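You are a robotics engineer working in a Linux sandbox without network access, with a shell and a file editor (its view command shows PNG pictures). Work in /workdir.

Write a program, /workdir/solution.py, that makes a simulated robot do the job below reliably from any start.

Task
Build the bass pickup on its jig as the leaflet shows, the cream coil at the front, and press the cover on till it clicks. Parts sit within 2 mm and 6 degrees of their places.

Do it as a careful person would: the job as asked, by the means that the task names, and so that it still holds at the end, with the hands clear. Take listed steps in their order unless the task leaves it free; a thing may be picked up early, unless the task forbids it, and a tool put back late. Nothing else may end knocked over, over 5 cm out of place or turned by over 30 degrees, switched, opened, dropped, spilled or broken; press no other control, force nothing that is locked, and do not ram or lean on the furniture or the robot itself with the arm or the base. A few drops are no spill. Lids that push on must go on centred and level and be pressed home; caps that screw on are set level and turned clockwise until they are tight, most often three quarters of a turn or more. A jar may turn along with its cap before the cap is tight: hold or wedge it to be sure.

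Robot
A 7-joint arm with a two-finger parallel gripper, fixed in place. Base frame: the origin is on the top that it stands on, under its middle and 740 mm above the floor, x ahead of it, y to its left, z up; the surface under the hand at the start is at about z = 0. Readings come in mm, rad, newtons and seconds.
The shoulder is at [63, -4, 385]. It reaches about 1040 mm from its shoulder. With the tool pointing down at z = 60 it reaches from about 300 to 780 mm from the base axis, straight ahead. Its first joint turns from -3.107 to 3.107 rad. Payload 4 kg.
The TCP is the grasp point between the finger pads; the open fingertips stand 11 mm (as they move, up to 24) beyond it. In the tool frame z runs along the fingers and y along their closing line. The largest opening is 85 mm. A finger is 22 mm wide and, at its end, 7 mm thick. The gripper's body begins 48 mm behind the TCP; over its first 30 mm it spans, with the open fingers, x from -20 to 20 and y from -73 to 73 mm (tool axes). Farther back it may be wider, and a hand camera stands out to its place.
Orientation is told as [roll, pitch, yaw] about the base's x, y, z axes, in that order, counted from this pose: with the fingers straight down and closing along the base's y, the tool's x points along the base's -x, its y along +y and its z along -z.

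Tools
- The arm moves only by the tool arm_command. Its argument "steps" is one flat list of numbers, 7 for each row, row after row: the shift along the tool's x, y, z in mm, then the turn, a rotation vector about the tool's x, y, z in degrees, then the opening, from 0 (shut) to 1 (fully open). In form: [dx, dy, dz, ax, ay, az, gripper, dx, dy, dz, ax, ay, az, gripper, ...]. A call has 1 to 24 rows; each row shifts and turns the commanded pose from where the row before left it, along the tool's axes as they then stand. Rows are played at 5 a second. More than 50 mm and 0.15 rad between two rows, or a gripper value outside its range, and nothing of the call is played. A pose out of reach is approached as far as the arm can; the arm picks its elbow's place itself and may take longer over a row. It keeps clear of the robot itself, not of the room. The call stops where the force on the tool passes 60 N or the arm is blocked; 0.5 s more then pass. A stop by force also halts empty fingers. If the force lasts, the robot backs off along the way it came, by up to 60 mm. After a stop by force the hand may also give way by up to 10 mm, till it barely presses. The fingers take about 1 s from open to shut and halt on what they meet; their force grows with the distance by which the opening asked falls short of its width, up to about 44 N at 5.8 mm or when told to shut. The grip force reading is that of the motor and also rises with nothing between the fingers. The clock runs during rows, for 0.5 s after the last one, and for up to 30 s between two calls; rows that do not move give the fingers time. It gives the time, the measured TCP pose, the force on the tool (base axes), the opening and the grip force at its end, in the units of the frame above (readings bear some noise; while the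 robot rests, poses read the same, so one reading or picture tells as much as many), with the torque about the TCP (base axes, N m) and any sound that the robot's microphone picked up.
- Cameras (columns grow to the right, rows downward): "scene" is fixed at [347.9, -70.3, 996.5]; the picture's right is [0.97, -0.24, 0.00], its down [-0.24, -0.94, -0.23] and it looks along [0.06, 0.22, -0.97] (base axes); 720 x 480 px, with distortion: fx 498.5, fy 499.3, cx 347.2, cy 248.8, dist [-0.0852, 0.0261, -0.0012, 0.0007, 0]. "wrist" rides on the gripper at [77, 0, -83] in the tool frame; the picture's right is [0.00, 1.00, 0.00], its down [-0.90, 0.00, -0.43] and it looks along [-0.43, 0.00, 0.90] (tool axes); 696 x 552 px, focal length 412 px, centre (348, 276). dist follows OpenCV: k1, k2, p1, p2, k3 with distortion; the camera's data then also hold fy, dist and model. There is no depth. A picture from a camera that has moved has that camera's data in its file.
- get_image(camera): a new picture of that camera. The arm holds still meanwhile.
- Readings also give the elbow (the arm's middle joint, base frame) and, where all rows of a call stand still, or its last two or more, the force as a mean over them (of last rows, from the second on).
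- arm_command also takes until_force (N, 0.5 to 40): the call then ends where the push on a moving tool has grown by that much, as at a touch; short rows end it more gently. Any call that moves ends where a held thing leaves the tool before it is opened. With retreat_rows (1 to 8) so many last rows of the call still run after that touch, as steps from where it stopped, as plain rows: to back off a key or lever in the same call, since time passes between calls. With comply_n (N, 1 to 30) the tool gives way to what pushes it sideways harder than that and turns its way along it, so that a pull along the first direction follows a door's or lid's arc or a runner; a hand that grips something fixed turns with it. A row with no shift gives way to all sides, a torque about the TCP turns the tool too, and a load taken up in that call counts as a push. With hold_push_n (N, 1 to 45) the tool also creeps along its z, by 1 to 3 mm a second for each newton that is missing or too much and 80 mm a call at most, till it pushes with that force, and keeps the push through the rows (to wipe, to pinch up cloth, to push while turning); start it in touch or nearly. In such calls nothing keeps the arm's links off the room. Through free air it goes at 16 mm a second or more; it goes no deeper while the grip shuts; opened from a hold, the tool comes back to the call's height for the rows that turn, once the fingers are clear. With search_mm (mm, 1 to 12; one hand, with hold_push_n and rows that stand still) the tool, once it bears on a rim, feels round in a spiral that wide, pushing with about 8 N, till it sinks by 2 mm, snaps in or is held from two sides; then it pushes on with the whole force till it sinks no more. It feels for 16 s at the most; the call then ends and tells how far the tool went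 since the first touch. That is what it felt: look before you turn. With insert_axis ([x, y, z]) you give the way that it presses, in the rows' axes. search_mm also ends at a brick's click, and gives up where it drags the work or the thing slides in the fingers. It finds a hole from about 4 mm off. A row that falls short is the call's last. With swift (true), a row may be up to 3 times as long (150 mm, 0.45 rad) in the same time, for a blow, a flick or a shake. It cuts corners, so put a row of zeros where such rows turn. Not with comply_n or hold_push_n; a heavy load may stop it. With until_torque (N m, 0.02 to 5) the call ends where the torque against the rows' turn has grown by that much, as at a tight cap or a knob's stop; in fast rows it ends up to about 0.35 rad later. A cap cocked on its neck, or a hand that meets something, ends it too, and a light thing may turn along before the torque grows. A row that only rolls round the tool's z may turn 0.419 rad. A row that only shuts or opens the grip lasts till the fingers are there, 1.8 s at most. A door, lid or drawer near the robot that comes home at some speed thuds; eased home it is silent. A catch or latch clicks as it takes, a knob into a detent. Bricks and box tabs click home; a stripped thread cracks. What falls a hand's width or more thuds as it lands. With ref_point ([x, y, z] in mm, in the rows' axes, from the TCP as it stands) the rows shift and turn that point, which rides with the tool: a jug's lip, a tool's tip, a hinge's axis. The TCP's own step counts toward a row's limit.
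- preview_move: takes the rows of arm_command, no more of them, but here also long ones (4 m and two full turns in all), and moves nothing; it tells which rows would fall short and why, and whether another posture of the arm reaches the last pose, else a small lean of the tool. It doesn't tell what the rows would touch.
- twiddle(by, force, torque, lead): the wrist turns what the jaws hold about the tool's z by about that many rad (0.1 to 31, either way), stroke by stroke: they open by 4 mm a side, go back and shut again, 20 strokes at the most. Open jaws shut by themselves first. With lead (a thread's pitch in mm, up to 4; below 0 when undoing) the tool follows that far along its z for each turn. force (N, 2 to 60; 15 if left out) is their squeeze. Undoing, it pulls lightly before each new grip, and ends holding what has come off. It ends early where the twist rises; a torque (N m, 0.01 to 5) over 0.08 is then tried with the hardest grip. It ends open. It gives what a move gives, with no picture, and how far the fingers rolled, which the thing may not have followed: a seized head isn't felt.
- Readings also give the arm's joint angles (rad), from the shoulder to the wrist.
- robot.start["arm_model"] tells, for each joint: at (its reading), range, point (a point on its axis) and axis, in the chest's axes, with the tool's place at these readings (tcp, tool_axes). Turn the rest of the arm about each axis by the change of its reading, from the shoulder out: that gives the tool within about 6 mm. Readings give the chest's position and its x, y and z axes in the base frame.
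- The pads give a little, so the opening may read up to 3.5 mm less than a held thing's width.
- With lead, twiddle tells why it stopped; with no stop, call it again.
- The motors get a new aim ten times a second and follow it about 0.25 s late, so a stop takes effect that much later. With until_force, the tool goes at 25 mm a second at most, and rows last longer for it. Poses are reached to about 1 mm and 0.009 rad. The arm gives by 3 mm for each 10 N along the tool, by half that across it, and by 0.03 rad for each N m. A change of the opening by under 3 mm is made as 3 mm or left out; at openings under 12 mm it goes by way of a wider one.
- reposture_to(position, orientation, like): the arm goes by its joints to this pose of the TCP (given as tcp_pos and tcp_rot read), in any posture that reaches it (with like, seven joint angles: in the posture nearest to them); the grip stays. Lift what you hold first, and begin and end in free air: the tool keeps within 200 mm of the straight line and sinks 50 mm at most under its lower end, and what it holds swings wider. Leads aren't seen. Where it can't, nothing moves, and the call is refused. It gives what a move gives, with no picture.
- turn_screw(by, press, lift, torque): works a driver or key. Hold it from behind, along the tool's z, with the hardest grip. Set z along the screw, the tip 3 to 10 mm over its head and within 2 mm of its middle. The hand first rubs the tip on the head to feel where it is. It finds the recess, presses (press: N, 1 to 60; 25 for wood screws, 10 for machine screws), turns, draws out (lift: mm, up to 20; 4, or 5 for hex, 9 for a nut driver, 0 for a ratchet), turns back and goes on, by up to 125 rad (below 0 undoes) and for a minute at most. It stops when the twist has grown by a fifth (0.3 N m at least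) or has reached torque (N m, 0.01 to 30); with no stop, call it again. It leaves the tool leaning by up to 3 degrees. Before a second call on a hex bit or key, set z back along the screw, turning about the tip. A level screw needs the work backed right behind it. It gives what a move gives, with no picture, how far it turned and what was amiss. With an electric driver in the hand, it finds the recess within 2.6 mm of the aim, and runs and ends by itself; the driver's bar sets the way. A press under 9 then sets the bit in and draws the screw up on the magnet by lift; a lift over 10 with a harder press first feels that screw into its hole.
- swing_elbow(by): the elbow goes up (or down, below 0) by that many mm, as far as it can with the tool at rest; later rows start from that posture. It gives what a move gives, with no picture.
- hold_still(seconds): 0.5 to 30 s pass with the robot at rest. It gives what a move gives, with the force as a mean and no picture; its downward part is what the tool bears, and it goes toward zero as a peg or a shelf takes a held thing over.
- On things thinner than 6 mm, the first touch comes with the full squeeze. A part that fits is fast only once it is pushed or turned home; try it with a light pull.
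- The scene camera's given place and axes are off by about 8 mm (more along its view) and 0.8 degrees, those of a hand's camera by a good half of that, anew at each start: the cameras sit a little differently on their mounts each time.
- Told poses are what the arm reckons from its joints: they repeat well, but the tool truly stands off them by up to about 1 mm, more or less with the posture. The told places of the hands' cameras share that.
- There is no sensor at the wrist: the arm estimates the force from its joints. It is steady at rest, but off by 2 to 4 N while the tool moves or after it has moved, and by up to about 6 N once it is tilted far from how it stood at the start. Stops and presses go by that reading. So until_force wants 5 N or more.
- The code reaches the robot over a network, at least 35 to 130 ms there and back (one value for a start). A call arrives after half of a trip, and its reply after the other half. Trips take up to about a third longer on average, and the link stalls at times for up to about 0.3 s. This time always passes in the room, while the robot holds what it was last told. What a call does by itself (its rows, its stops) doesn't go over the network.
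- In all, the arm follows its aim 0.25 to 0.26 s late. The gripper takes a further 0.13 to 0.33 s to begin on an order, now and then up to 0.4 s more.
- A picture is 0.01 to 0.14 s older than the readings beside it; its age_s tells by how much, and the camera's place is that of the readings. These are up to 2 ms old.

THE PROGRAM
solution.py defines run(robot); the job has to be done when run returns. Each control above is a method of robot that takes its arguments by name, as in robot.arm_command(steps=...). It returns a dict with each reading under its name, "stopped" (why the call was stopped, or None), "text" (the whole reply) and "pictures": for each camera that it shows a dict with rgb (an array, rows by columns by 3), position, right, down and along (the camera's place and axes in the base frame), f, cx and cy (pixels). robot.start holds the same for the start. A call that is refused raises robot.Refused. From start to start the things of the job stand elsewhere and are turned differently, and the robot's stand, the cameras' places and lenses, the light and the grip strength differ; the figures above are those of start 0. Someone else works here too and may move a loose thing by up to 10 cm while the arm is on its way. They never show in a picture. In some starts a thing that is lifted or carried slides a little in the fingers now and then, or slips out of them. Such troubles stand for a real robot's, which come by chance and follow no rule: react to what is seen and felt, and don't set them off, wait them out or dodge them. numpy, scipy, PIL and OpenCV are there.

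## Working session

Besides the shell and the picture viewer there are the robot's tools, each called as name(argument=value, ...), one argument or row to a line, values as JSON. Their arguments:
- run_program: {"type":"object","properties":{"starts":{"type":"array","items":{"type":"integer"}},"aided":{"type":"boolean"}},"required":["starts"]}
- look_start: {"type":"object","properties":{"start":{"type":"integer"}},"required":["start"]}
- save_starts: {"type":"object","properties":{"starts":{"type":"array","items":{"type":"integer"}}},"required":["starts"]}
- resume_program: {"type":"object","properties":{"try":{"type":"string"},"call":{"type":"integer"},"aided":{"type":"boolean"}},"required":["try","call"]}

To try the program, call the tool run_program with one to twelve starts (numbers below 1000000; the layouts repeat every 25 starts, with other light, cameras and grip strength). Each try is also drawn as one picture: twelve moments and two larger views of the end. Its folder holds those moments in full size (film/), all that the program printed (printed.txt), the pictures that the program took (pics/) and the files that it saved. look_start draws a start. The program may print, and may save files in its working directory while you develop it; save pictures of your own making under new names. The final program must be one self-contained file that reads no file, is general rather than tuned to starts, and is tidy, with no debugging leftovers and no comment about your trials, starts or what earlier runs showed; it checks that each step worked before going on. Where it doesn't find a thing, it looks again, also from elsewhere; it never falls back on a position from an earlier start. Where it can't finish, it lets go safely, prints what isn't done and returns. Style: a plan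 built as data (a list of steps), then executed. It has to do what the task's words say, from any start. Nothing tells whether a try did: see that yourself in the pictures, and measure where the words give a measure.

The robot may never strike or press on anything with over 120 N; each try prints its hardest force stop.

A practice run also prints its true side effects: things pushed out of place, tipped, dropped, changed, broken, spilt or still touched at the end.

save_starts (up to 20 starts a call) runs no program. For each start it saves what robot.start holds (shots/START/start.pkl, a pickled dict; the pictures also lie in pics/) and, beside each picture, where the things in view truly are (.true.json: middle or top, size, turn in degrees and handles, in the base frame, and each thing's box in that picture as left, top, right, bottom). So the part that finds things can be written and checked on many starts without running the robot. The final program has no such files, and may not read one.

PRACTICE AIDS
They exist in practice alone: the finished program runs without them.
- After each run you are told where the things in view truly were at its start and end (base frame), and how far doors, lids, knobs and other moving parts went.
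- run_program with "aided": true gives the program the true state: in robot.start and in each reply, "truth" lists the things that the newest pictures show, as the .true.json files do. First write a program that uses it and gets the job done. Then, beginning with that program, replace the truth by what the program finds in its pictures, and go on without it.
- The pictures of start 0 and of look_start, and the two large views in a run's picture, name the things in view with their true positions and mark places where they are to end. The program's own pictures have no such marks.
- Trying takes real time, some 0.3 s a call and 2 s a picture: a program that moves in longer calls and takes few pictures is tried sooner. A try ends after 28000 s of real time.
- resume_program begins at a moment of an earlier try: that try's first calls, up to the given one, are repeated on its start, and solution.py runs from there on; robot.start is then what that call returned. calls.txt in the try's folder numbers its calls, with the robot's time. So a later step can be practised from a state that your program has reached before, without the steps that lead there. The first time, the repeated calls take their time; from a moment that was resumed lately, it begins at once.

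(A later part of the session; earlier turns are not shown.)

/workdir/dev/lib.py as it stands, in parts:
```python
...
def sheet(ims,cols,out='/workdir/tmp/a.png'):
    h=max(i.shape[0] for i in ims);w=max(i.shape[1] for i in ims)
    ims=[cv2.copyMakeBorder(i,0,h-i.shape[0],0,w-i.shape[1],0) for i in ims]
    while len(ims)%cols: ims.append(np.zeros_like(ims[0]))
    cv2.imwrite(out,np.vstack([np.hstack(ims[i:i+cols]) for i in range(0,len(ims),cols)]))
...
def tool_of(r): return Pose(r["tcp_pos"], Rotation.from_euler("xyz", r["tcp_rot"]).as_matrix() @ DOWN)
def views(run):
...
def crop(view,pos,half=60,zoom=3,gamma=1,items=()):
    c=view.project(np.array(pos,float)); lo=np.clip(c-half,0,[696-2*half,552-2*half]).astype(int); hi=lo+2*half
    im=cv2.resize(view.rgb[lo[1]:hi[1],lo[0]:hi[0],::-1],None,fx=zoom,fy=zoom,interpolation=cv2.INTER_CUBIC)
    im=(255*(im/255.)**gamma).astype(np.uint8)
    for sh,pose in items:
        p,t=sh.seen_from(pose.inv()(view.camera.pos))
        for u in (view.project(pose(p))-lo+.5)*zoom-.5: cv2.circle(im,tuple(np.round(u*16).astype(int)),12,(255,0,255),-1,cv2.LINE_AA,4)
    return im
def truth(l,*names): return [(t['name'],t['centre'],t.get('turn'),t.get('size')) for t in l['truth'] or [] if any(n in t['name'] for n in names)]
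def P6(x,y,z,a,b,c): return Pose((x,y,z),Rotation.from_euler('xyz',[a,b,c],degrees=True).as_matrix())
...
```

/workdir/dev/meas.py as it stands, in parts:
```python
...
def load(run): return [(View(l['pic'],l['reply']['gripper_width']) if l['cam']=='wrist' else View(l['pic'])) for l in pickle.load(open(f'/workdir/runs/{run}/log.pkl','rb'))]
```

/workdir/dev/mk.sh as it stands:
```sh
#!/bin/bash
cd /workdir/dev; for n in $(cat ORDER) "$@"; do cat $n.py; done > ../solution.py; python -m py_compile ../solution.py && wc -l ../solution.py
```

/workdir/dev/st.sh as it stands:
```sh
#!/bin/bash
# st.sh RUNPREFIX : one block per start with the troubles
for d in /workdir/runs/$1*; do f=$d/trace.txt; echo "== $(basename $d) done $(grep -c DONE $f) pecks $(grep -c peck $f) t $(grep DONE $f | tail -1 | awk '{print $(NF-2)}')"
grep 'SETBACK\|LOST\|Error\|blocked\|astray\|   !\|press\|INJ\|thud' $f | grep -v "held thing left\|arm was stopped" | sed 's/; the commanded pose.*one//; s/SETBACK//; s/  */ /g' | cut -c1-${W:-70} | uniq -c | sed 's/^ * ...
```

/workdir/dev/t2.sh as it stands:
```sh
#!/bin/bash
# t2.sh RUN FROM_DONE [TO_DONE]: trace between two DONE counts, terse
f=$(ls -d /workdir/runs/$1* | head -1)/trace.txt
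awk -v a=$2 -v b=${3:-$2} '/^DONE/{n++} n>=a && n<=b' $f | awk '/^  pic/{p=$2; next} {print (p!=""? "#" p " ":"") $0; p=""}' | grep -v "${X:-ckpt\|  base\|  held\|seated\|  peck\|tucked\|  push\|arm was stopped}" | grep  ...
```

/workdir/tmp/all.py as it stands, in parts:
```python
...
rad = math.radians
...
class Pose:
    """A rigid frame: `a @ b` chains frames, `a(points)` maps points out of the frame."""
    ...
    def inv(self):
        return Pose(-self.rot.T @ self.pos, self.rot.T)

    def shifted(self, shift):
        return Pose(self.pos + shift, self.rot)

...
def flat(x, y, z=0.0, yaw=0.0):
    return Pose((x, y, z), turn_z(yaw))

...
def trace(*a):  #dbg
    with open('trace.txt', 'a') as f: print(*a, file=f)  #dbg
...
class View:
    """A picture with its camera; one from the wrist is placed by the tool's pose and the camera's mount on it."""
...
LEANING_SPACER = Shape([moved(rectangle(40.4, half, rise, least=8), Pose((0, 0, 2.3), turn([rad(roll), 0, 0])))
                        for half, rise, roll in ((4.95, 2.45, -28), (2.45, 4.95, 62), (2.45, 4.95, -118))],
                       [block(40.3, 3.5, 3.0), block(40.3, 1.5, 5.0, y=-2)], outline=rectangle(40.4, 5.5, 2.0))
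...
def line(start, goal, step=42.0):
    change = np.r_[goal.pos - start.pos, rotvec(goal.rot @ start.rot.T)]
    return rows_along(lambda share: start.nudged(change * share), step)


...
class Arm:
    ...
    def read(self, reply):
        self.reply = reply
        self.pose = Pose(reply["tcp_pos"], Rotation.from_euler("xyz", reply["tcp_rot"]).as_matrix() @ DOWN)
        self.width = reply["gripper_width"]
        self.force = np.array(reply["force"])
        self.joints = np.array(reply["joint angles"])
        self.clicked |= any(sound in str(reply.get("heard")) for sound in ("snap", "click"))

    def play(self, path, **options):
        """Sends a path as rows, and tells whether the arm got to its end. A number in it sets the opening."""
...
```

```bash
cd /workdir && cp solution.py tmp/sol_027.py; grep -h '^felt' runs/027*/trace.txt | awk '{printf "%.2f/%.2f ", $2, $3}'; echo; sed -i 's/\\|press\\|INJ/\\|INJ/' dev/st.sh; N=14 dev/st.sh 027; W=130 X='ckpt\|arm was stopped\|  base\|stock [^b]\|stock b[l]\|stock bar' dev/t2.sh 027_start59 0 3 | head -50
```

```text
-0.50/-0.20 -0.98/-0.50 -0.95/-0.30 -0.01/-0.20 0.02/-0.40 -0.71/-0.40 0.01/0.00 -0.20/-1.00 -0.54/0.00 0.46/0.30 0.40/-0.30 -0.51/-0.50 
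== 027_start50 done 15 pecks 12 t 508.9

== 027_start53 done 15 pecks 12 t 615.0
the jig is not in sight;
== 027_start56 done 15 pecks 12 t 515.2

== 027_start57 done 15 pecks 12 t 567.2
the pole piece is not where it was;
== 027_start58 done 15 pecks 12 t 550.4

== 027_start59 done 0 pecks 0 t 
LOST base plate [337.1 229.2 65.4];13  no base plate is in sight;
== 027_start60 done 15 pecks 12 t 488.7

== 027_start62 done 15 pecks 12 t 832.9
LOST base plate [ 360.2 -318.1 69.2];the base plate has shifted in the fingers;LOST base plate [ 600.2 -275.4 63.3];blocked by pole piece;LOST spacer [ 504.3 -104.6 95.8];LOST spacer [ 382.4 -276.1 58.2];LOST black coil [ 699.7 -248.5 88.2];
== 027_start63 done 15 pecks 12 t 710.0
LOST bar [ 442.5 -294.4 87.6];LOST spacer [ 549.6 -199.8 99.9];the fingers missed the leaning spacer;the leaning spacer is not where it was;no way to grasp the leaning spacer;the fingers missed the black coil;the black coil is not where it was;
== 027_start64 done 15 pecks 12 t 542.8
the black coil is not where it was;
== 027_start74 done 15 pecks 12 t 488.2

== 027_start77 done 15 pecks 12 t 611.0
the fingers missed the cream coil;the cream coil is not where it was;the lying pole piece is not where it was;
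#18 jig (320.1 229.6 0.3 | 0 0 0) 0.8482631848223238 mount (3.1 5.3 1.6 | -0.2 0 -0.3) leaflet (44.5 211.7 -0.3 | 0 0 1.1) 0.00184
 press [-0.5 0 0.29] [-0.5 1.1 4.9]
 press [-0.5 0 0.29] [-1.4 1.6 12.3]
felt -0.7128551758974595 -0.3994536687195955
 again (320.1 229.5 -0.3 | 0 0 0) 0.8439958311259377
leaflet (40.5 211.6 0.3 | 0 0 1.2)
 stock base plate 0.7 (358.9 98.5 -0.4 | 1.1 0 179.7)
#19 again base plate [((0.7), '(359.1 98.4 -0.4 | 1.1 0 179.6)', )]
take base plate tool (375.9 98.7 20.0 | 1.1 -7.9 179.5) 54.7 67 T
 shut (0 0.3 2.0 | -0.1 0 0.1) 54.7 37.4
 ! 51 107.8 stopped in row 7: the held thing left the tool [] {}
 short stopped in row 7: the held thing left the tool [-0.2 -0.1 0.22] [ 0.6 0.8 0 2.0 -0.3 0.4 -0.29]
LOST base plate [337.1 229.2 65.4]
 seated (0 0.1 2.4 | 0 0 0) 0.3 [0.0 0.1 2.48]
!! no base plate is in sight
!! no base plate is in sight
!! no base plate is in sight
!! no base plate is in sight
!! no base plate is in sight
!! no base plate is in sight
!! no base plate is in sight
!! no base plate is in sight
!! no base plate is in sight
!! no base plate is in sight
!! no base plate is in sight
!! no base plate is in sight
!! no base plate is in sight
```

```bash
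cd /workdir && cat > tmp/t5.py <<'E'
exec(open('/workdir/dev/lib.py').read())
L=pickle.load(open('/workdir/runs/027_start59/log.pkl','rb')); m=Pose(*L[-1]['mount'])
V=[View(l['pic'],tool_of(l['reply']),m,l['reply']['gripper_width']) for l in L[:26]]
for i in range(19,26): print(i,L[i]['reply']['time'],truth(L[i],'base plate'))
sheet([crop(V[i],(345,160,0),144,1.5) for i in (19,20,21,22,23,24)],3)
E
python tmp/t5.py; sed -n 46,53p runs/027_start59/calls.txt; for r in 62 63; do W=130 X='ckpt\|arm was stopped\|  base\|stock\|again\|seated\|peck\|  push' dev/t2.sh 027_start$r 0 6 | grep -v "^#18\|press\|felt\|leaflet" | head -60; echo; done
```

```text
19 96.7 [('pickup base plate', [359.0, 99.0, 10.0], None, [126.0, 55.0, 19.0])]
20 114.0 [('pickup base plate', [350.0, 146.0, 10.0], None, [126.0, 55.0, 19.0])]
21 115.9 [('pickup base plate', [350.0, 146.0, 10.0], None, [126.0, 55.0, 19.0])]
22 118.0 [('pickup base plate', [350.0, 146.0, 10.0], None, [126.0, 55.0, 19.0])]
23 120.0 [('pickup base plate', [350.0, 146.0, 10.0], None, [126.0, 55.0, 19.0])]
24 127.8 [('pickup base plate', [350.0, 146.0, 10.0], None, [126.0, 55.0, 19.0])]
25 130.5 [('pickup base plate', [350.0, 146.0, 10.0], None, [126.0, 55.0, 19.0])]
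46 96.8 s get_image
47 99.6 s arm_command
48 101.8 s arm_command
49 103.9 s arm_command
50 105.9 s arm_command
51 107.8 s arm_command
52 108.8 s arm_command
53 111.6 s arm_command
take base plate tool (678.7 -550.0 34.9 | -0.1 22.9 134.0) 2.6 15 F
 shut (0 -0.1 0.2 | 0 0.1 0.2) 2.5 33.1
#20 held (-0.1 0.5 -1.0 | 1.4 0.1 0) 0.79
aside (360.3 -318.2 -1.0 | 0 0 -76.6)
 down [-0.7 -1.1 0.66] [-0.2 0.8 1.6]
take base plate tool (359.0 -319.5 18.2 | 0 0 103.9) 54.7 67 T
 shut (-0.7 0.7 1.5 | 0 0 0.2) 54.9 30.2
#22 held (0.3 0 -3.4 | -0.1 0 0.1) 0.70
aside (360.3 -318.2 -1.0 | 0 0 -76.6)
 down [-0.1 0.2 0.51] [0.5 0.9 1.4]
take base plate tool (359.9 -317.9 18.2 | 0 0 103.2) 54.7 67 T
 shut (-0.7 0.5 1.5 | 0 0 0) 54.9 30.3
 ! 73 160.0 stopped in row 8: the held thing left the tool [] {}
 short stopped in row 8: the held thing left the tool [ 0.2 0.2 -6.67] [-0.6 0.8 0.2 1.9 -0.4 0.4 -0.12]
LOST base plate [ 360.2 -318.1 69.2]
take base plate tool (360.0 -316.5 18.5 | 0.1 0 103.1) 54.7 67 T
 shut (-1.0 0.2 1.0 | -0.1 0 0) 54.9 30.6
#29 held (-0.2 0 -4.1 | 0 -0.1 0) 0.71
!! the base plate has shifted in the fingers
#30 held (-0.1 0 0.1 | 0 0 0) 0.70
aside (388.6 -289.9 -1.0 | 0 0 -161.4)
 down [-0.1 -0.6 0.18] [1. 0.4 0.7]
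take base plate tool (388.6 -290.7 18.2 | 0 0 -161.5) 54.7 67 T
 shut (0.7 -0.2 1.7 | 0 0 0.3) 54.9 30.0
 ! 104 225.5 stopped in row 12: the held thing left the tool [] {}
 short stopped in row 12: the held thing left the tool [-0.2 0 0.25] [-0.3 1.0 0.2 1.2 -0.2 0.8 -0.15]
LOST base plate [ 600.2 -275.4 63.3]
blocked by pole
take pole tool (555.0 -353.3 36.8 | 0 0 140.0) 9.5 16 T
 shut (0.3 -1.0 0.8 | 0.1 0.1 0) 9.6 38.8
#37 held (0.2 0 0 | 0 -0.1 0) 0.71
aside (473.4 -431.3 -1.0 | 0 0 133.7)
 down [-0.1 -0.7 0.04] [0.2 1.9 1.3]
take base plate tool (583.1 -352.1 38.3 | -19.5 -0.4 133.8) 25.9 38 F
 shut (0 0.4 0.4 | 0.1 -0.1 0) 26.0 30.2
#39 held (0.3 0 0.1 | 0 -0.1 0.2) 0.80
aside (388.6 -289.9 -1.0 | 0 0 -161.4)
 down [0.3 0.4 0.38] [0.2 1. 0.3]
take base plate tool (388.6 -289.8 18.2 | 0 0 -161.6) 54.7 67 T
 shut (-0.1 -0.9 1.8 | 0 0 0.1) 54.9 30.5
#41 held (0.2 0 0.2 | 0 -0.2 0) 0.69
DONE base plate onto the jig's pins 320.9 call 147
take bar tool (663.5 -138.4 28.3 | 0 0 150.8) 10 22 T
 shut (0.1 0.2 -0.1 | 0.1 -0.1 0.1) 9.9 38.6
#44 held (-0.1 0 -0.6 | 0 -0.1 0) 0.72
 tucked [0.8 0 0.34] [0.1 2.6 3.7]
DONE ceramic bar into the middle channel 349.1 call 160
take spacer tool (504.3 -104.7 37.7 | 0 0 124.9) 4.9 12.5 T
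 shut (0 0 0.4 | -0.2 0.1 -0.1) 4.7 36.3
 ! 166 362.4 stopped in row 7: the held thing left the tool [] {}
 short stopped in row 7: the held thing left the tool [-0.1 0.2 -0.11] [0 0.8 0.2 1.8 -0.3 0.5 -0.38]
LOST spacer [ 504.3 -104.6 95.8]
take spacer tool (560.0 -65.7 37.1 | 0 0 124.9) 4.9 12.5 T
 shut (-0.2 0.3 -0.5 | 0 -0.1 -0.1) 4.7 35.6
#52 held (0.1 0 0.3 | 0 -0.2 0) 0.80
 tucked [ 0 -1.3 -0.32] [-1.1 -1.1 5.2]
DONE spacer into the front channel 413.1 call 189
take leaning spacer tool (505.6 -103.8 21.4 | 0 0 -145.0) 80.8 85 F
 shut (-0.4 -1.0 3.2 | 0 -0.1 0) 80.9 33.3
#55 held (0 -0.3 -0.1 | -0.6 0 0) 0.64

take base plate tool (581.1 -469.7 19.0 | 0.2 -0.1 91.3) 54.7 67 T
 shut (-0.1 -0.3 1.6 | 0 0 -0.3) 54.9 30.3
#20 held (-0.3 0.1 0 | -0.1 -0.2 0) 0.67
DONE base plate onto the jig's pins 121.2 call 59
take bar tool (442.3 -294.6 29.1 | 0 0 151.2) 10 22 T
 shut (-0.4 -0.3 -0.1 | 0 0.1 0) 10.1 30.4
 ! 65 134.0 stopped in row 7: the held thing left the tool [] {}
 short stopped in row 7: the held thing left the tool [0. 0.3 0.58] [-0.4 0.8 0.3 1.7 -0.4 0.6 0.5 ]
LOST bar [ 442.5 -294.4 87.6]
take bar tool (462.9 -289.3 28.5 | 0 0 151.1) 10 22 T
 shut (-0.2 0.1 -0.3 | 0 -0.1 0.2) 10.1 30.6
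#28 held (-0.1 0 0.2 | 0 -0.1 0) 0.76
 tucked [ 1.1 0 0.23] [1.1 2.1 6.3]
DONE ceramic bar into the middle channel 175.1 call 88
take spacer tool (508.7 -96.9 38.0 | 0 0 133.1) 4.9 12.5 T
 shut (-0.2 -0.1 0.5 | -0.1 0 0.1) 4.9 28.2
 ! 95 189.6 stopped in row 4: the held thing left the tool [] {}
 short stopped in row 4: the held thing left the tool [-37.1 90.9 30.17] [-0.1 0.9 0.4 1.5 -0.5 0.7 -0.02]
LOST spacer [ 549.6 -199.8 99.9]
take leaning spacer tool (581.4 -299.1 41.5 | 0 0 -135.1) 80.8 85 F
 shut (-0.2 -2.8 5.7 | 0.1 -0.1 0.1) 73.1 3.8
 miss (-0.2 -2.8 5.7 | 0.1 -0.1 0.1) 73.1
!! the fingers missed the leaning spacer
!! the leaning spacer is not where it was
!! no way to grasp the leaning spacer
take spacer tool (558.5 -50.2 38.2 | 0 0 133.1) 4.9 12.5 T
 shut (-0.2 0 0 | 0.1 0.1 -0.2) 4.9 28.3
#47 held (-0.1 0 0.6 | 0 0.5 0) 0.76
 tucked [ 0.1 -1.3 0.2 ] [-0.9 0. 6.5]
DONE spacer into the front channel 317.4 call 149
take flat spacer tool (498.9 -76.3 34.7 | 0 0 146.6) 9.9 22 F
 shut (-0.1 0.9 1.8 | -0.1 -0.1 -0.2) 10.1 30.8
#50 held (0.1 0 0.6 | 0 -0.3 0) 0.84
aside (445.8 -346.6 0 | 0 0 -41.9)
 down [-0.5 0.9 0.48] [ 1.9 1. -0.2]
take flat spacer tool (439.8 -351.9 15.5 | 0 58.0 -132.2) 80.8 85 F
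 shut (0 -0.4 1.8 | 0 -0.1 0) 80.8 29.7
#52 held (0 -1.7 -0.5 | 0 0 0) 0.87
aside (417.5 -374.8 0 | 0 0 -46.3)
 down [0.4 0.2 0.25] [ 1.5 -0.6 1.6]
take spacer tool (420.8 -372.4 29.6 | 0 0 133.4) 4.9 17 T
 shut (-0.1 0.2 0.3 | 0.2 0 0) 4.9 28.2
#54 held (-0.1 0 0 | 0 0 0) 0.69
 tucked [ 1.0 0 -0.28] [3.6 0.7 3.3]
DONE spacer into the back channel 404.0 call 184
take cream coil tool (755.1 -285.0 27.9 | 0 8.0 134.6) 22.6 35 T
 shut (0 0.1 -0.3 | 0 0 0.1) 22.4 29.8
#57 held (0.1 0 0 | 0 0 0) 0.88
DONE cream coil onto the front posts 430.5 call 197
take black coil tool (599.6 -138.2 31.5 | 0 0 -151.0) 22.6 35 T
 miss (-1.1 -1.6 2.6 | -0.2 -0.1 0) 35.3
!! the fingers missed the black coil
!! the black coil is not where it was
take black coil tool (656.7 -131.2 31.5 | 0 0 -151.9) 22.6 35 T
 shut (-0.2 -0.3 1.2 | -0.2 -0.1 0.2) 22.4 30.2
#66 held (0 0 0.1 | 0 0.2 0) 0.78
DONE black coil onto the back posts 483.2 call 227
take pole tool (528.4 -344.6 37.3 | 0 0 140.0) 9.5 22 T
 shut (-0.4 -0.1 1.2 | 0.1 0 0) 9.1 30.5
#69 held (-0.2 0 0.6 | 0 0 0) 0.79
```

View /workdir/tmp/a.png

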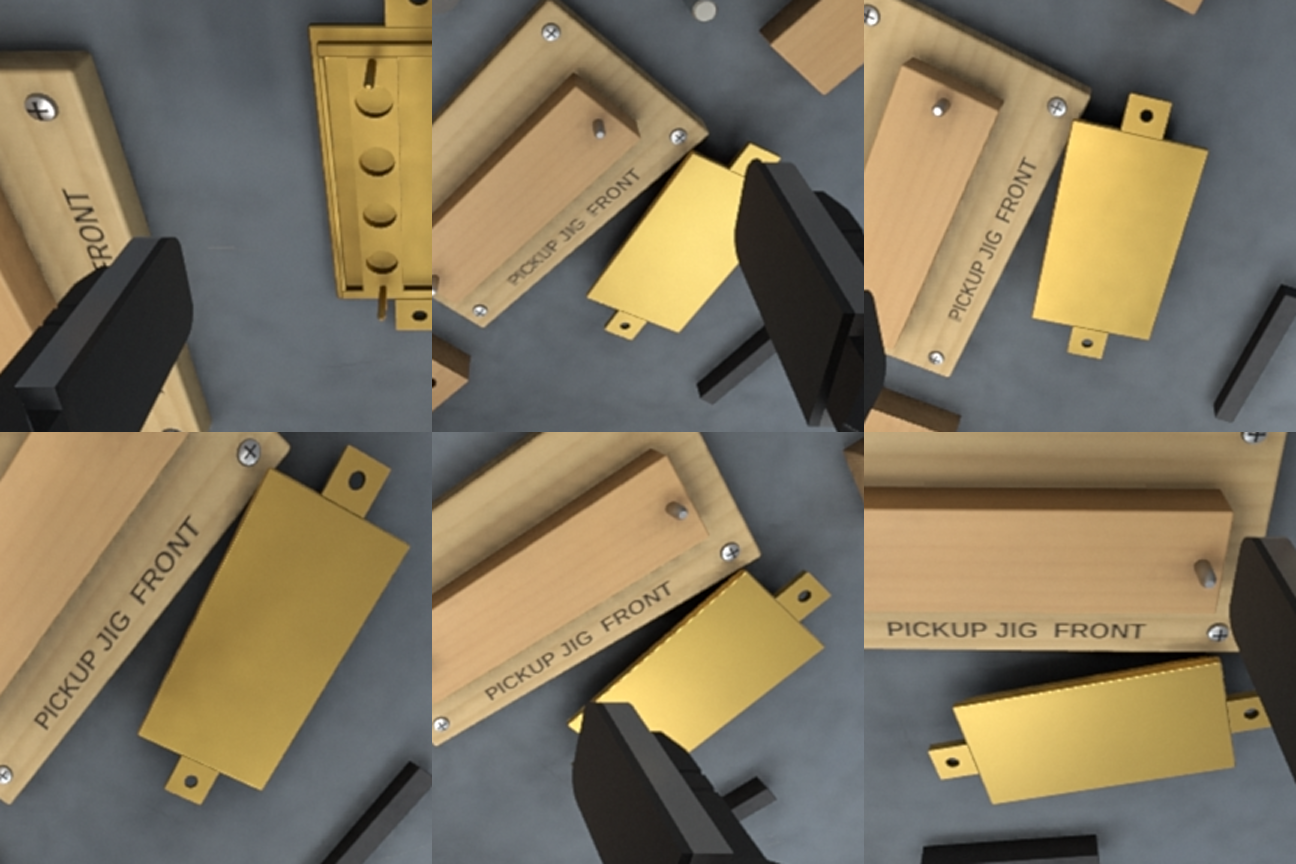

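```bash
cd /workdir && cat > tmp/slides.py <<'E'
import glob,sys,re
for pre in sys.argv[1:]:
  for d in sorted(glob.glob('/workdir/runs/'+pre+'*')):
    try: lines=open(d+'/trace.txt').read().split('\n')
    except: continue
    out=[];gf=[];name=None
    for l in lines:
        if l.startswith('take'): name=l.split(' tool')[0][5:]; w=l.split()[-3]
        if l.startswith('  shut'): gf.append(float(l.split()[-1])); sz=float(l.replace('(','').split()[3])
        if l.startswith('  held'):
            v=[float(x) for x in re.findall(r'-?\d+\.\d+',l)]
            if abs(v[2])>1.5 or abs(v[0])>2.5 or max(map(abs,v[3:6]))>2.5: out.append('%s[%s] x%.1f z%.1f p%.0f'%(name,w,v[0],v[2],max(v[3:6],key=abs)))
        if 'held thing left' in l and l.startswith('   !'): row=l.split('row ')[1].split(':')[0]
        if l.startswith('LOST'): out.append('LOST %s[%s] r%s z%s'%(name,w,row if 'row' in dir() else '',l.strip(']').split()[-1]))
        if l.startswith('INJ'): name='inj'
    out=[o for o in out if 'inj' not in o]
    if out: print(d[-11:],'F%.0f'%sorted(gf)[len(gf)//2],'; '.join(out))
E
python tmp/slides.py 017 019 021 022 023 024 027
```

```text
019_start10 F42 base plate[54.7] x0.4 z1.6 p0; LOST bar[10] r6 z88.3; LOST cream coil[22.6] r5 z67.6
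/019_start9 F34 LOST spacer[4.9] r5 z76.9
/021_start9 F36 LOST pole piece[9.5] r5 z80.5
022_start19 F32 LOST cream coil[22.6] r11 z80.9
022_start20 F34 black coil[22.6] x-0.5 z-1.6 p0
022_start22 F36 LOST pole piece[9.5] r6 z95.1
023_start27 F37 LOST bar[10] r4 z54.3; cover[54.6] x4.3 z0.6 p-0; cover[54.6] x-3.5 z-0.1 p-3
023_start29 F35 LOST spacer[4.9] r3 z54.1
023_start31 F38 LOST lying pole piece[9.5] r11 z100.
024_start52 F34 base plate[54.7] x-0.0 z-6.2 p0; LOST base plate[54.7] r11 z59.9; LOST spacer[4.9] r6 z60.8
024_start54 F32 spacer[4.9] x0.8 z1.9 p-1; pole piece[9.5] x-1.5 z2.6 p0; pole piece[9.5] x-1.4 z2.7 p-0; pole piece[9.5] x-1.1 z2.6 p-1
027_start58 F42 pole piece[9.5] x-1.7 z2.8 p-1
027_start59 F37 LOST base plate[54.7] r7 z65.4
027_start62 F33 base plate[54.7] x0.3 z-3.5 p-0; LOST base plate[54.7] r8 z69.2; base plate[54.7] x-0.2 z-4.1 p-0; LOST base plate[54.7] r12 z63.3; LOST spacer[4.9] r7 z95.8; LOST flat spacer[80.8] r7 z58.2; flat spacer[80.8] x0.0 z-1.6 p-0; LOST black coil[22.6] r7 z88.2
027_start63 F30 LOST bar[10] r7 z87.6; LOST spacer[4.9] r4 z99.9; cover[54.6] x0.2 z-3.4 p-0
027_start64 F32 cream coil[22.6] x-4.2 z0.5 p-0
027_start77 F31 lying pole piece[9.5] x0.7 z2.9 p0
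```

```bash
cd /workdir && cat > tmp/slides2.py <<'E'
exec(open('/workdir/dev/lib.py').read())
import re
for pre in sys.argv[1:]:
  for d in sorted(glob.glob('/workdir/runs/'+pre+'*')):
    L=pickle.load(open(d+'/log.pkl','rb')); out=[]; n=0
    for l in open(d+'/trace.txt'):
        if l.startswith('  pic'): pic=int(l.split()[1])
        if l.startswith('take'):
            name=l.split(' tool')[0][5:]; v=[float(x) for x in re.findall(r'-?\d+\.\d+',l)]; held=P6(*v[6:12])
        if l.startswith('  shut'): v=[float(x) for x in re.findall(r'-?\d+\.\d+',l)]; held=held.shifted((v[0],0,v[2]))
        if l.startswith('  held'):
            v=[float(x) for x in re.findall(r'-?\d+\.\d+',l)]
            tool=tool_of(L[pic]['reply']); key=name.split()[-1]
            T=[t for t in L[pic]['truth'] if key in t['name'] and 'block' not in t['name']]
            if not T or name.split()[0] in ('flat','leaning','lying'): continue
            t=min(T,key=lambda t:np.linalg.norm(t['centre']-tool.pos))
            off=(tool@held).inv()(np.array(t['centre']))-(0,0,t['size'][2]/2); n+=1
            if np.linalg.norm(off)<30 and (abs(off[2])>2 or abs(off[0])>3): out.append('%s true %s seen %s'%(key,np.round(off,1),v[:3]))
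    if out: print(d[-11:],n,'; '.join(out))
E
python tmp/slides2.py 019 021 022 023 024 027
```

```text
019_start14 16 coil true [-6.5  1.2 -1.6] seen [0.08, -0.04, -0.06]
022_start19 17 coil true [ 0.3 -0.8  2.1] seen [0.13, -0.08, 0.31]
023_start25 2 plate true [-0.9  0.8 -2.1] seen [0.32, 0.14, -0.52]
023_start27 24 cover true [ 0.  -0.3 -5.6] seen [1.57, 0.01, -0.09]; cover true [ 0.1  0.  -5.5] seen [-0.5, -0.48, -1.49]; cover true [ 0.3 -0.4 -5.3] seen [4.34, -0.37, 0.62]; cover true [ 0.5  0.  -4.5] seen [-3.54, -0.04, -0.11]; cover true [ 1.3 -0.5 -4.8] seen [0.02, 0.03, 0.09]; cover true [ 0.7 -1.  -4.6] seen [0.16, -0.2, 0.54]; cover true [ 0.4 -0.5 -4.8] seen [0.31, -0.2, 0.48]; cover true [ 0.8 -0.7 -4.9] seen [0.28, -0.01, -0.14]; cover true [ 1.2 -0.8 -4.7] seen [-0.17, 0.13, -0.29]
023_start31 14 plate true [-0.8  0.2  2.1] seen [0.27, -0.06, -0.09]; bar true [0.8 0.2 2.5] seen [0.0, -0.0, 0.03]; spacer true [-0.2  0.1  2.5] seen [-0.37, -0.01, 0.16]
023_start49 14 coil true [-0.5 -0.1  5.1] seen [0.15, -0.12, 0.27]
024_start52 5 plate true [-0.3  0.1 -6.5] seen [-0.01, 0.0, -6.22]; plate true [-0.4 -0.8 -2.5] seen [-0.45, -0.03, -1.47]
024_start54 17 coil true [-1.7  0.7 -2.9] seen [-0.15, -0.21, -0.48]; coil true [-0.3  0.4 -2.1] seen [0.22, -0.25, -0.34]
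027_start62 21 plate true [ 0.3  0.5 -2.6] seen [0.32, 0.03, -3.49]; plate true [-1.  -0.5 -3.2] seen [-0.24, -0.03, -4.1]; plate true [-0.3  0.1 -3.1] seen [-0.18, -0.02, 0.13]
027_start63 15 cover true [ 0.6  0.7 -3.5] seen [0.18, 0.11, -3.42]
027_start64 16 coil true [-3.9 -1.3 -0.1] seen [-4.24, 0.19, 0.53]
```

```bash
cd /workdir && cat > dev/x3.py <<'E'

def run(robot):
    robot.start['pictures'] = robot.get_image(camera='wrist')['pictures']
    arm = Arm(robot); arm.opening = 0.0
    def show(tag):
        r = robot.get_image(camera='wrist')
        print(tag, arm.reply['time'], arm.pose.pos, arm.width, arm.reply['grasp_force'], arm.reply['stopped'], [t['centre'] for t in r['truth'] if 'base plate' in t['name']])
    show('start')
    for k in range(4):
        arm.read(robot.hold_still(seconds=1.5)); show('still')
    home = arm.aim
    for k in range(6):
        arm.play(line(arm.aim, home.shifted((-40 * (k % 2 == 0), 0, 40 * (k % 2 == 0))))); show('move')
E
dev/mk.sh x3
```

```text
1653 ../solution.py
```

resume_program(
  try="027_start59",
  call=50,
  aided=true,
)

```text
start 59: the program ran to its end; ended at 122 s after 22 calls; force stops 0; side effects: hb plate is still touched; picture: runs/028_start59/film.png
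truly, at the start (base frame, mm): pickup base plate middle [359.0, 99.0, 10.0], turned 180.0 degrees; ceramic bar middle [317.0, 51.0, 5.0], turned 7.0 degrees; maple spacer middle [134.0, 290.0, 14.0], turned 1.0 degrees; cream coil middle [450.0, 337.0, 6.0], turned -13.0 degrees; maple spacer middle [132.0, 358.0, 14.0], turned 1.0 degrees; black coil middle [365.0, 347.0, 6.0], turned -75.0 degrees; pole piece middle [284.0, 397.0, 12.0], turned 38.0 degrees; pole piece middle [152.0, 325.0, 21.0], turned 65.0 degrees; pole piece middle [302.0, 366.0, 12.0], turned -47.0 degrees; pole piece middle [438.0, 232.0, 12.0], turned 142.0 degrees; pole piece middle [466.0, 385.0, 12.0], turned -102.0 degrees; pole piece middle [138.0, 264.0, 12.0], turned -81.0 degrees; pole piece middle [460.0, 335.0, 12.0], turned -42.0 degrees; pole piece middle [215.0, 327.0, 12.0], turned -135.0 degrees; pickup cover middle [527.0, 241.0, 12.0], turned 0.0 degrees; leaflet middle [342.0, 530.0, 133.0], turned 2.0 degrees
truly, at the end (base frame, mm): pickup base plate middle [362.0, 99.0, 64.0], turned -179.0 degrees; ceramic bar middle [317.0, 51.0, 5.0], turned 7.0 degrees; maple spacer middle [134.0, 290.0, 14.0], turned 1.0 degrees; maple spacer middle [132.0, 358.0, 14.0], turned 1.0 degrees; pole piece middle [152.0, 325.0, 21.0], turned 65.0 degrees; pole piece middle [138.0, 264.0, 12.0], turned -81.0 degrees; pole piece middle [215.0, 327.0, 12.0], turned -135.0 degrees; pickup cover middle [527.0, 241.0, 12.0], turned 0.0 degrees; plate block middle [495.0, 180.0, 8.0], turned 0.0 degrees; pole block middle [144.0, 200.0, 8.0], turned 0.0 degrees; slotted block middle [133.0, 324.0, 6.0], turned 1.0 degrees; leaflet middle [342.0, 530.0, 133.0], turned 2.0 degrees;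 scrap tray middle [-7.0, 262.0, 11.0], turned 0.0 degrees
start 105.9 [380.1  99.   77.8] 54.7 38.0 None [[362.0, 99.0, 66.0]]
still 108.2 [380.3  98.9  77.6] 54.7 37.9 None [[362.0, 99.0, 65.0]]
still 110.4 [380.2  98.9  77.6] 54.7 38.4 None [[362.0, 99.0, 65.0]]
still 112.5 [380.2  98.9  77.6] 54.7 37.9 None [[362.0, 99.0, 65.0]]
still 114.7 [380.2  98.9  77.6] 54.7 38.6 None [[362.0, 99.0, 65.0]]
move 115.8 [340.3  99.6 118.6] 54.7 37.4 None [[322.0, 99.0, 106.0]]
move 117.0 [380.   99.5  77.8] 54.7 38.4 None [[362.0, 99.0, 65.0]]
move 118.1 [339.6  99.6 118.4] 54.7 38.2 None [[321.0, 99.0, 104.0]]
move 119.2 [380.   99.   77.6] 54.7 37.5 None [[362.0, 99.0, 64.0]]
move 120.3 [340.2  99.5 118.3] 54.7 37.7 None [[322.0, 99.0, 104.0]]
move 121.4 [380.3  99.6  78.1] 54.7 37.6 None [[362.0, 99.0, 64.0]]
```

```bash
cd /workdir && for d in runs/0{22,27}_*; do echo -n "$(basename $d) "; grep -A3 '^take base plate' $d/trace.txt | grep 'take\|shut\|held' | sed 's/take base plate tool (\S* \S* \(\S*\) |.*held (\(\S*\) \S* \(\S*\) | \S* \(\S*\) \S*) \(\S*\).*/[z\1 x\2 p\4 w\5]/; s/  shut (\S* \S* \(\S*\) |.*) \S* /shut \1 F/; s/  held (\S* \S* \(\S*\) | \S* \(\S*\) .*/h \1 \2/' | tr '\n' ' ' | cut -c1-200; echo; done
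```

```text
022_start1 [z30.35 x-6.98 p48.00 w54.7] shut 0.08 F29.7 h 0.40 0.34 [z19.41 x0.00 p0.00 w54.7] shut 0.49 F29.2 h -0.37 -0.56 

022_start11 [z28.26 x3.99 p16.00 w54.7] shut 0.56 F41.7 h 0.14 -0.33 

022_start15 [z27.50 x8.00 p0.00 w54.7] shut 0.21 F29.7 h -0.36 0.07 

022_start16 [z24.57 x16.00 p0.00 w54.7] shut 0.11 F33.4 h -0.06 0.04 

022_start17 [z19.15 x0.00 p0.00 w54.7] shut 1.75 F43.1 h -0.24 -0.22 

022_start18 [z32.24 x3.35 p16.00 w54.7] shut -0.12 F36.1 h -0.47 -0.41 

022_start19 [z49.58 x1.60 p19.91 w2.6] shut 0.85 F26.2 h -0.81 -0.10 [z18.13 x0.00 p0.00 w54.7] shut 1.27 F31.3 h -0.51 -0.36 

022_start20 [z18.89 x0.00 p0.00 w54.7] shut 1.30 F33.4 h -0.53 -0.24 

022_start21 [z40.92 x-39.50 p0.00 w25.9] shut 0.17 F34.3 h 0.16 0.28 [z19.74 x0.00 p0.00 w54.7] shut 0.66 F34.4 h 0.18 -0.33 

022_start22 [z19.34 x0.00 p0.00 w54.7] shut 1.55 F34.5 h -0.22 -0.29 

022_start23 [z19.59 x0.00 p0.00 w54.7] shut 1.01 F40.0 h -0.10 -0.12 

022_start5 [z18.87 x0.00 p0.00 w54.7] shut 1.53 F35.9 h -0.16 -0.17 

027_start50 [z31.58 x-3.70 p16.00 w54.7] shut -0.17 F29.9 h -0.29 -0.20 

027_start53 [z25.74 x16.00 p0.00 w54.7] shut 0.00 F29.3 h -0.24 -0.09 

027_start56 [z32.32 x0.00 p0.00 w54.7] shut 0.08 F29.6 h 0.38 -0.09 

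027_start57 [z19.05 x0.00 p0.00 w54.7] shut 1.15 F29.1 h -0.09 -0.09 

027_start58 [z36.62 x10.89 p2.74 w2.6] shut 0.20 F36.4 h -0.57 -0.07 [z18.81 x0.00 p0.00 w54.7] shut 1.39 F41.4 h -0.26 0.41 

027_start59 [z20.04 x-13.77 p-8.00 w54.7] shut 2.08 F37.4    ! 51 107.8 stopped in row 7: the held thing left the tool; the commanded pose is now the measured one [] {}    short stopped in row 7: the held thing l

027_start60 [z19.21 x0.00 p0.00 w54.7] shut 1.59 F30.6 h 0.42 -0.57 

027_start62 [z34.95 x12.26 p8.00 w2.6] shut 0.26 F33.1 h -1.03 0.18 [z18.27 x0.00 p0.00 w54.7] shut 1.53 F30.2 h -3.49 0.05 [z18.27 x0.00 p0.00 w54.7] shut 1.53 F30.3    ! 73 160.0 stopped in row 8: the held thin

027_start63 [z19.02 x0.00 p0.00 w54.7] shut 1.68 F30.3 h -0.04 -0.21 

027_start64 [z19.75 x0.00 p0.00 w54.7] shut 0.95 F25.9 h -0.15 0.24 

027_start74 [z20.53 x-2.08 p8.00 w54.7] shut 0.90 F29.1 h -0.12 0.32 

027_start77 [z24.53 x0.00 p0.00 w54.7] shut 0.90 F30.4 h -0.23 0.12 
```

```bash
cd /workdir && awk '/LOST spacer/,/DONE spacer into the front/' runs/027_start63/trace.txt | grep -v "stock [^sfl]\|stock sl\|stock ly" | cut -c1-130 | awk '/^  pic/{p=$2; next} {print (p!=""? "#" p " ":"") $0; p=""}' | head -30; cat > tmp/t5.py <<'E'
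exec(open('/workdir/dev/lib.py').read())
V,L=views('027_start63'); 
for i in range(30,36): print(i,L[i]['reply']['tcp_pos'],truth(L[i],'spacer'))
sheet([crop(V[i],(560,-200,0),276,.8) for i in (31,32,33,34)]+[crop(V[35],(585,-290,30),110,2,items=[(LEANING_SPACER,flat(587,-293.5,31,rad(-45)))]),crop(V[33],(585,-290,30),55,4)],3)
E
python tmp/t5.py
```

```text
LOST spacer [ 549.6 -199.8   99.9]
#34    stock leaning spacer 0.92 (498.57 -77.14 12.25 | 0.00 0.00 146.72)
   stock leaning spacer 0.65 (587.54 -302.02 30.13 | 0.00 0.00 135.03)
#35 again leaning spacer [(np.float64(0.73), '(581.47 -299.18 30.00 | 0.00 0.00 -45.11)', np.True_), (np.float64(0.39), '(587.14 -302.
take leaning spacer tool (581.47 -299.18 41.50 | 0.00 0.00 -135.11) held (0.00 0.00 11.50 | 180.00 0.00 -90.00) 80.8 85 False
  shut (-0.23 -2.80 5.79 | 0.11 -0.11 0.12) 73.1 3.8
  miss (-0.23 -2.80 5.79 | 0.11 -0.11 0.12) 73.1
SETBACK the fingers missed the leaning spacer
#36 again leaning spacer [(np.float64(0.48), '(580.47 -297.98 30.00 | -0.00 0.00 136.51)', np.False_)]
SETBACK the leaning spacer is not where it was
#40    stock leaning spacer 0.92 (498.57 -77.14 12.25 | 0.00 0.00 146.72)
#41   base [-0.09 -0.37 -0.03] (0.54 0.02 0.12 | -0.03 -0.01 -0.09) 0.76
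  seated (0.12 -0.06 2.63 | -0.05 -0.07 0.01) 0.57 [0.13 0.06 2.68]
SETBACK no way to grasp the leaning spacer
#45    stock flat spacer 0.86 (499.32 -76.17 11.71 | 0.00 0.00 -33.27)
   stock spacer 0.80 (558.56 -49.93 8.55 | 0.00 0.00 133.19)
#46 again spacer [(np.float64(0.9), '(558.55 -50.20 8.58 | 0.00 0.00 133.10)', np.True_), (np.float64(0.83), '(558.54 -50.19 8.57 | 0.
take spacer tool (558.55 -50.20 38.27 | 0.00 0.00 133.10) held (0.00 0.00 29.69 | 180.00 0.00 180.00) 4.9 12.5 True
  shut (-0.25 -0.03 0.03 | 0.11 0.17 -0.23) 4.9 28.3
#47   held (-0.17 0.06 0.67 | -0.01 0.50 0.01) 0.76
  base [ 0.03 -0.47 -0.1 ] (0.37 0.13 -0.11 | -0.01 -0.00 0.05) 0.59
  ckpt 144
  tucked [ 0.15 -1.32  0.2 ] [-0.9  0.   6.5]
#48   base [ 0.09 -0.19  0.14] (0.56 -0.39 0.35 | -0.03 0.01 0.04) 0.77
  seated (0.44 0.01 0.22 | -0.01 -0.04 0.01) 0.90 [0.44 0.01 0.24]
DONE spacer into the front channel 317.4 call 149
30 [508.6, -96.7, 93.9] [('maple spacer', [508.0, -97.0, 14.0], None, [81.0, 5.0, 10.0]), ('maple spacer', [558.0, -50.0, 14.0], None, [81.0, 5.0, 10.0])]
31 [612.7, -140.3, 163.7] [('maple spacer', [499.0, -76.0, 15.0], None, [81.0, 5.0, 10.0]), ('maple spacer', [558.0, -50.0, 14.0], None, [81.0, 5.0, 10.0])]
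32 [612.4, -261.9, 164.8] [('maple spacer', [499.0, -76.0, 15.0], None, [81.0, 5.0, 10.0]), ('maple spacer', [558.0, -50.0, 14.0], None, [81.0, 5.0, 10.0])]
33 [492.9, -260.9, 164.4] [('maple spacer', [499.0, -76.0, 15.0], None, [81.0, 5.0, 10.0]), ('maple spacer', [558.0, -50.0, 14.0], None, [81.0, 5.0, 10.0])]
34 [492.6, -141.0, 164.3] [('maple spacer', [499.0, -76.0, 15.0], None, [81.0, 5.0, 10.0]), ('maple spacer', [558.0, -50.0, 14.0], None, [81.0, 5.0, 10.0])]
35 [587.2, -302.1, 96.9] [('maple spacer', [499.0, -76.0, 15.0], None, [81.0, 5.0, 10.0]), ('maple spacer', [558.0, -50.0, 14.0], None, [81.0, 5.0, 10.0])]
```

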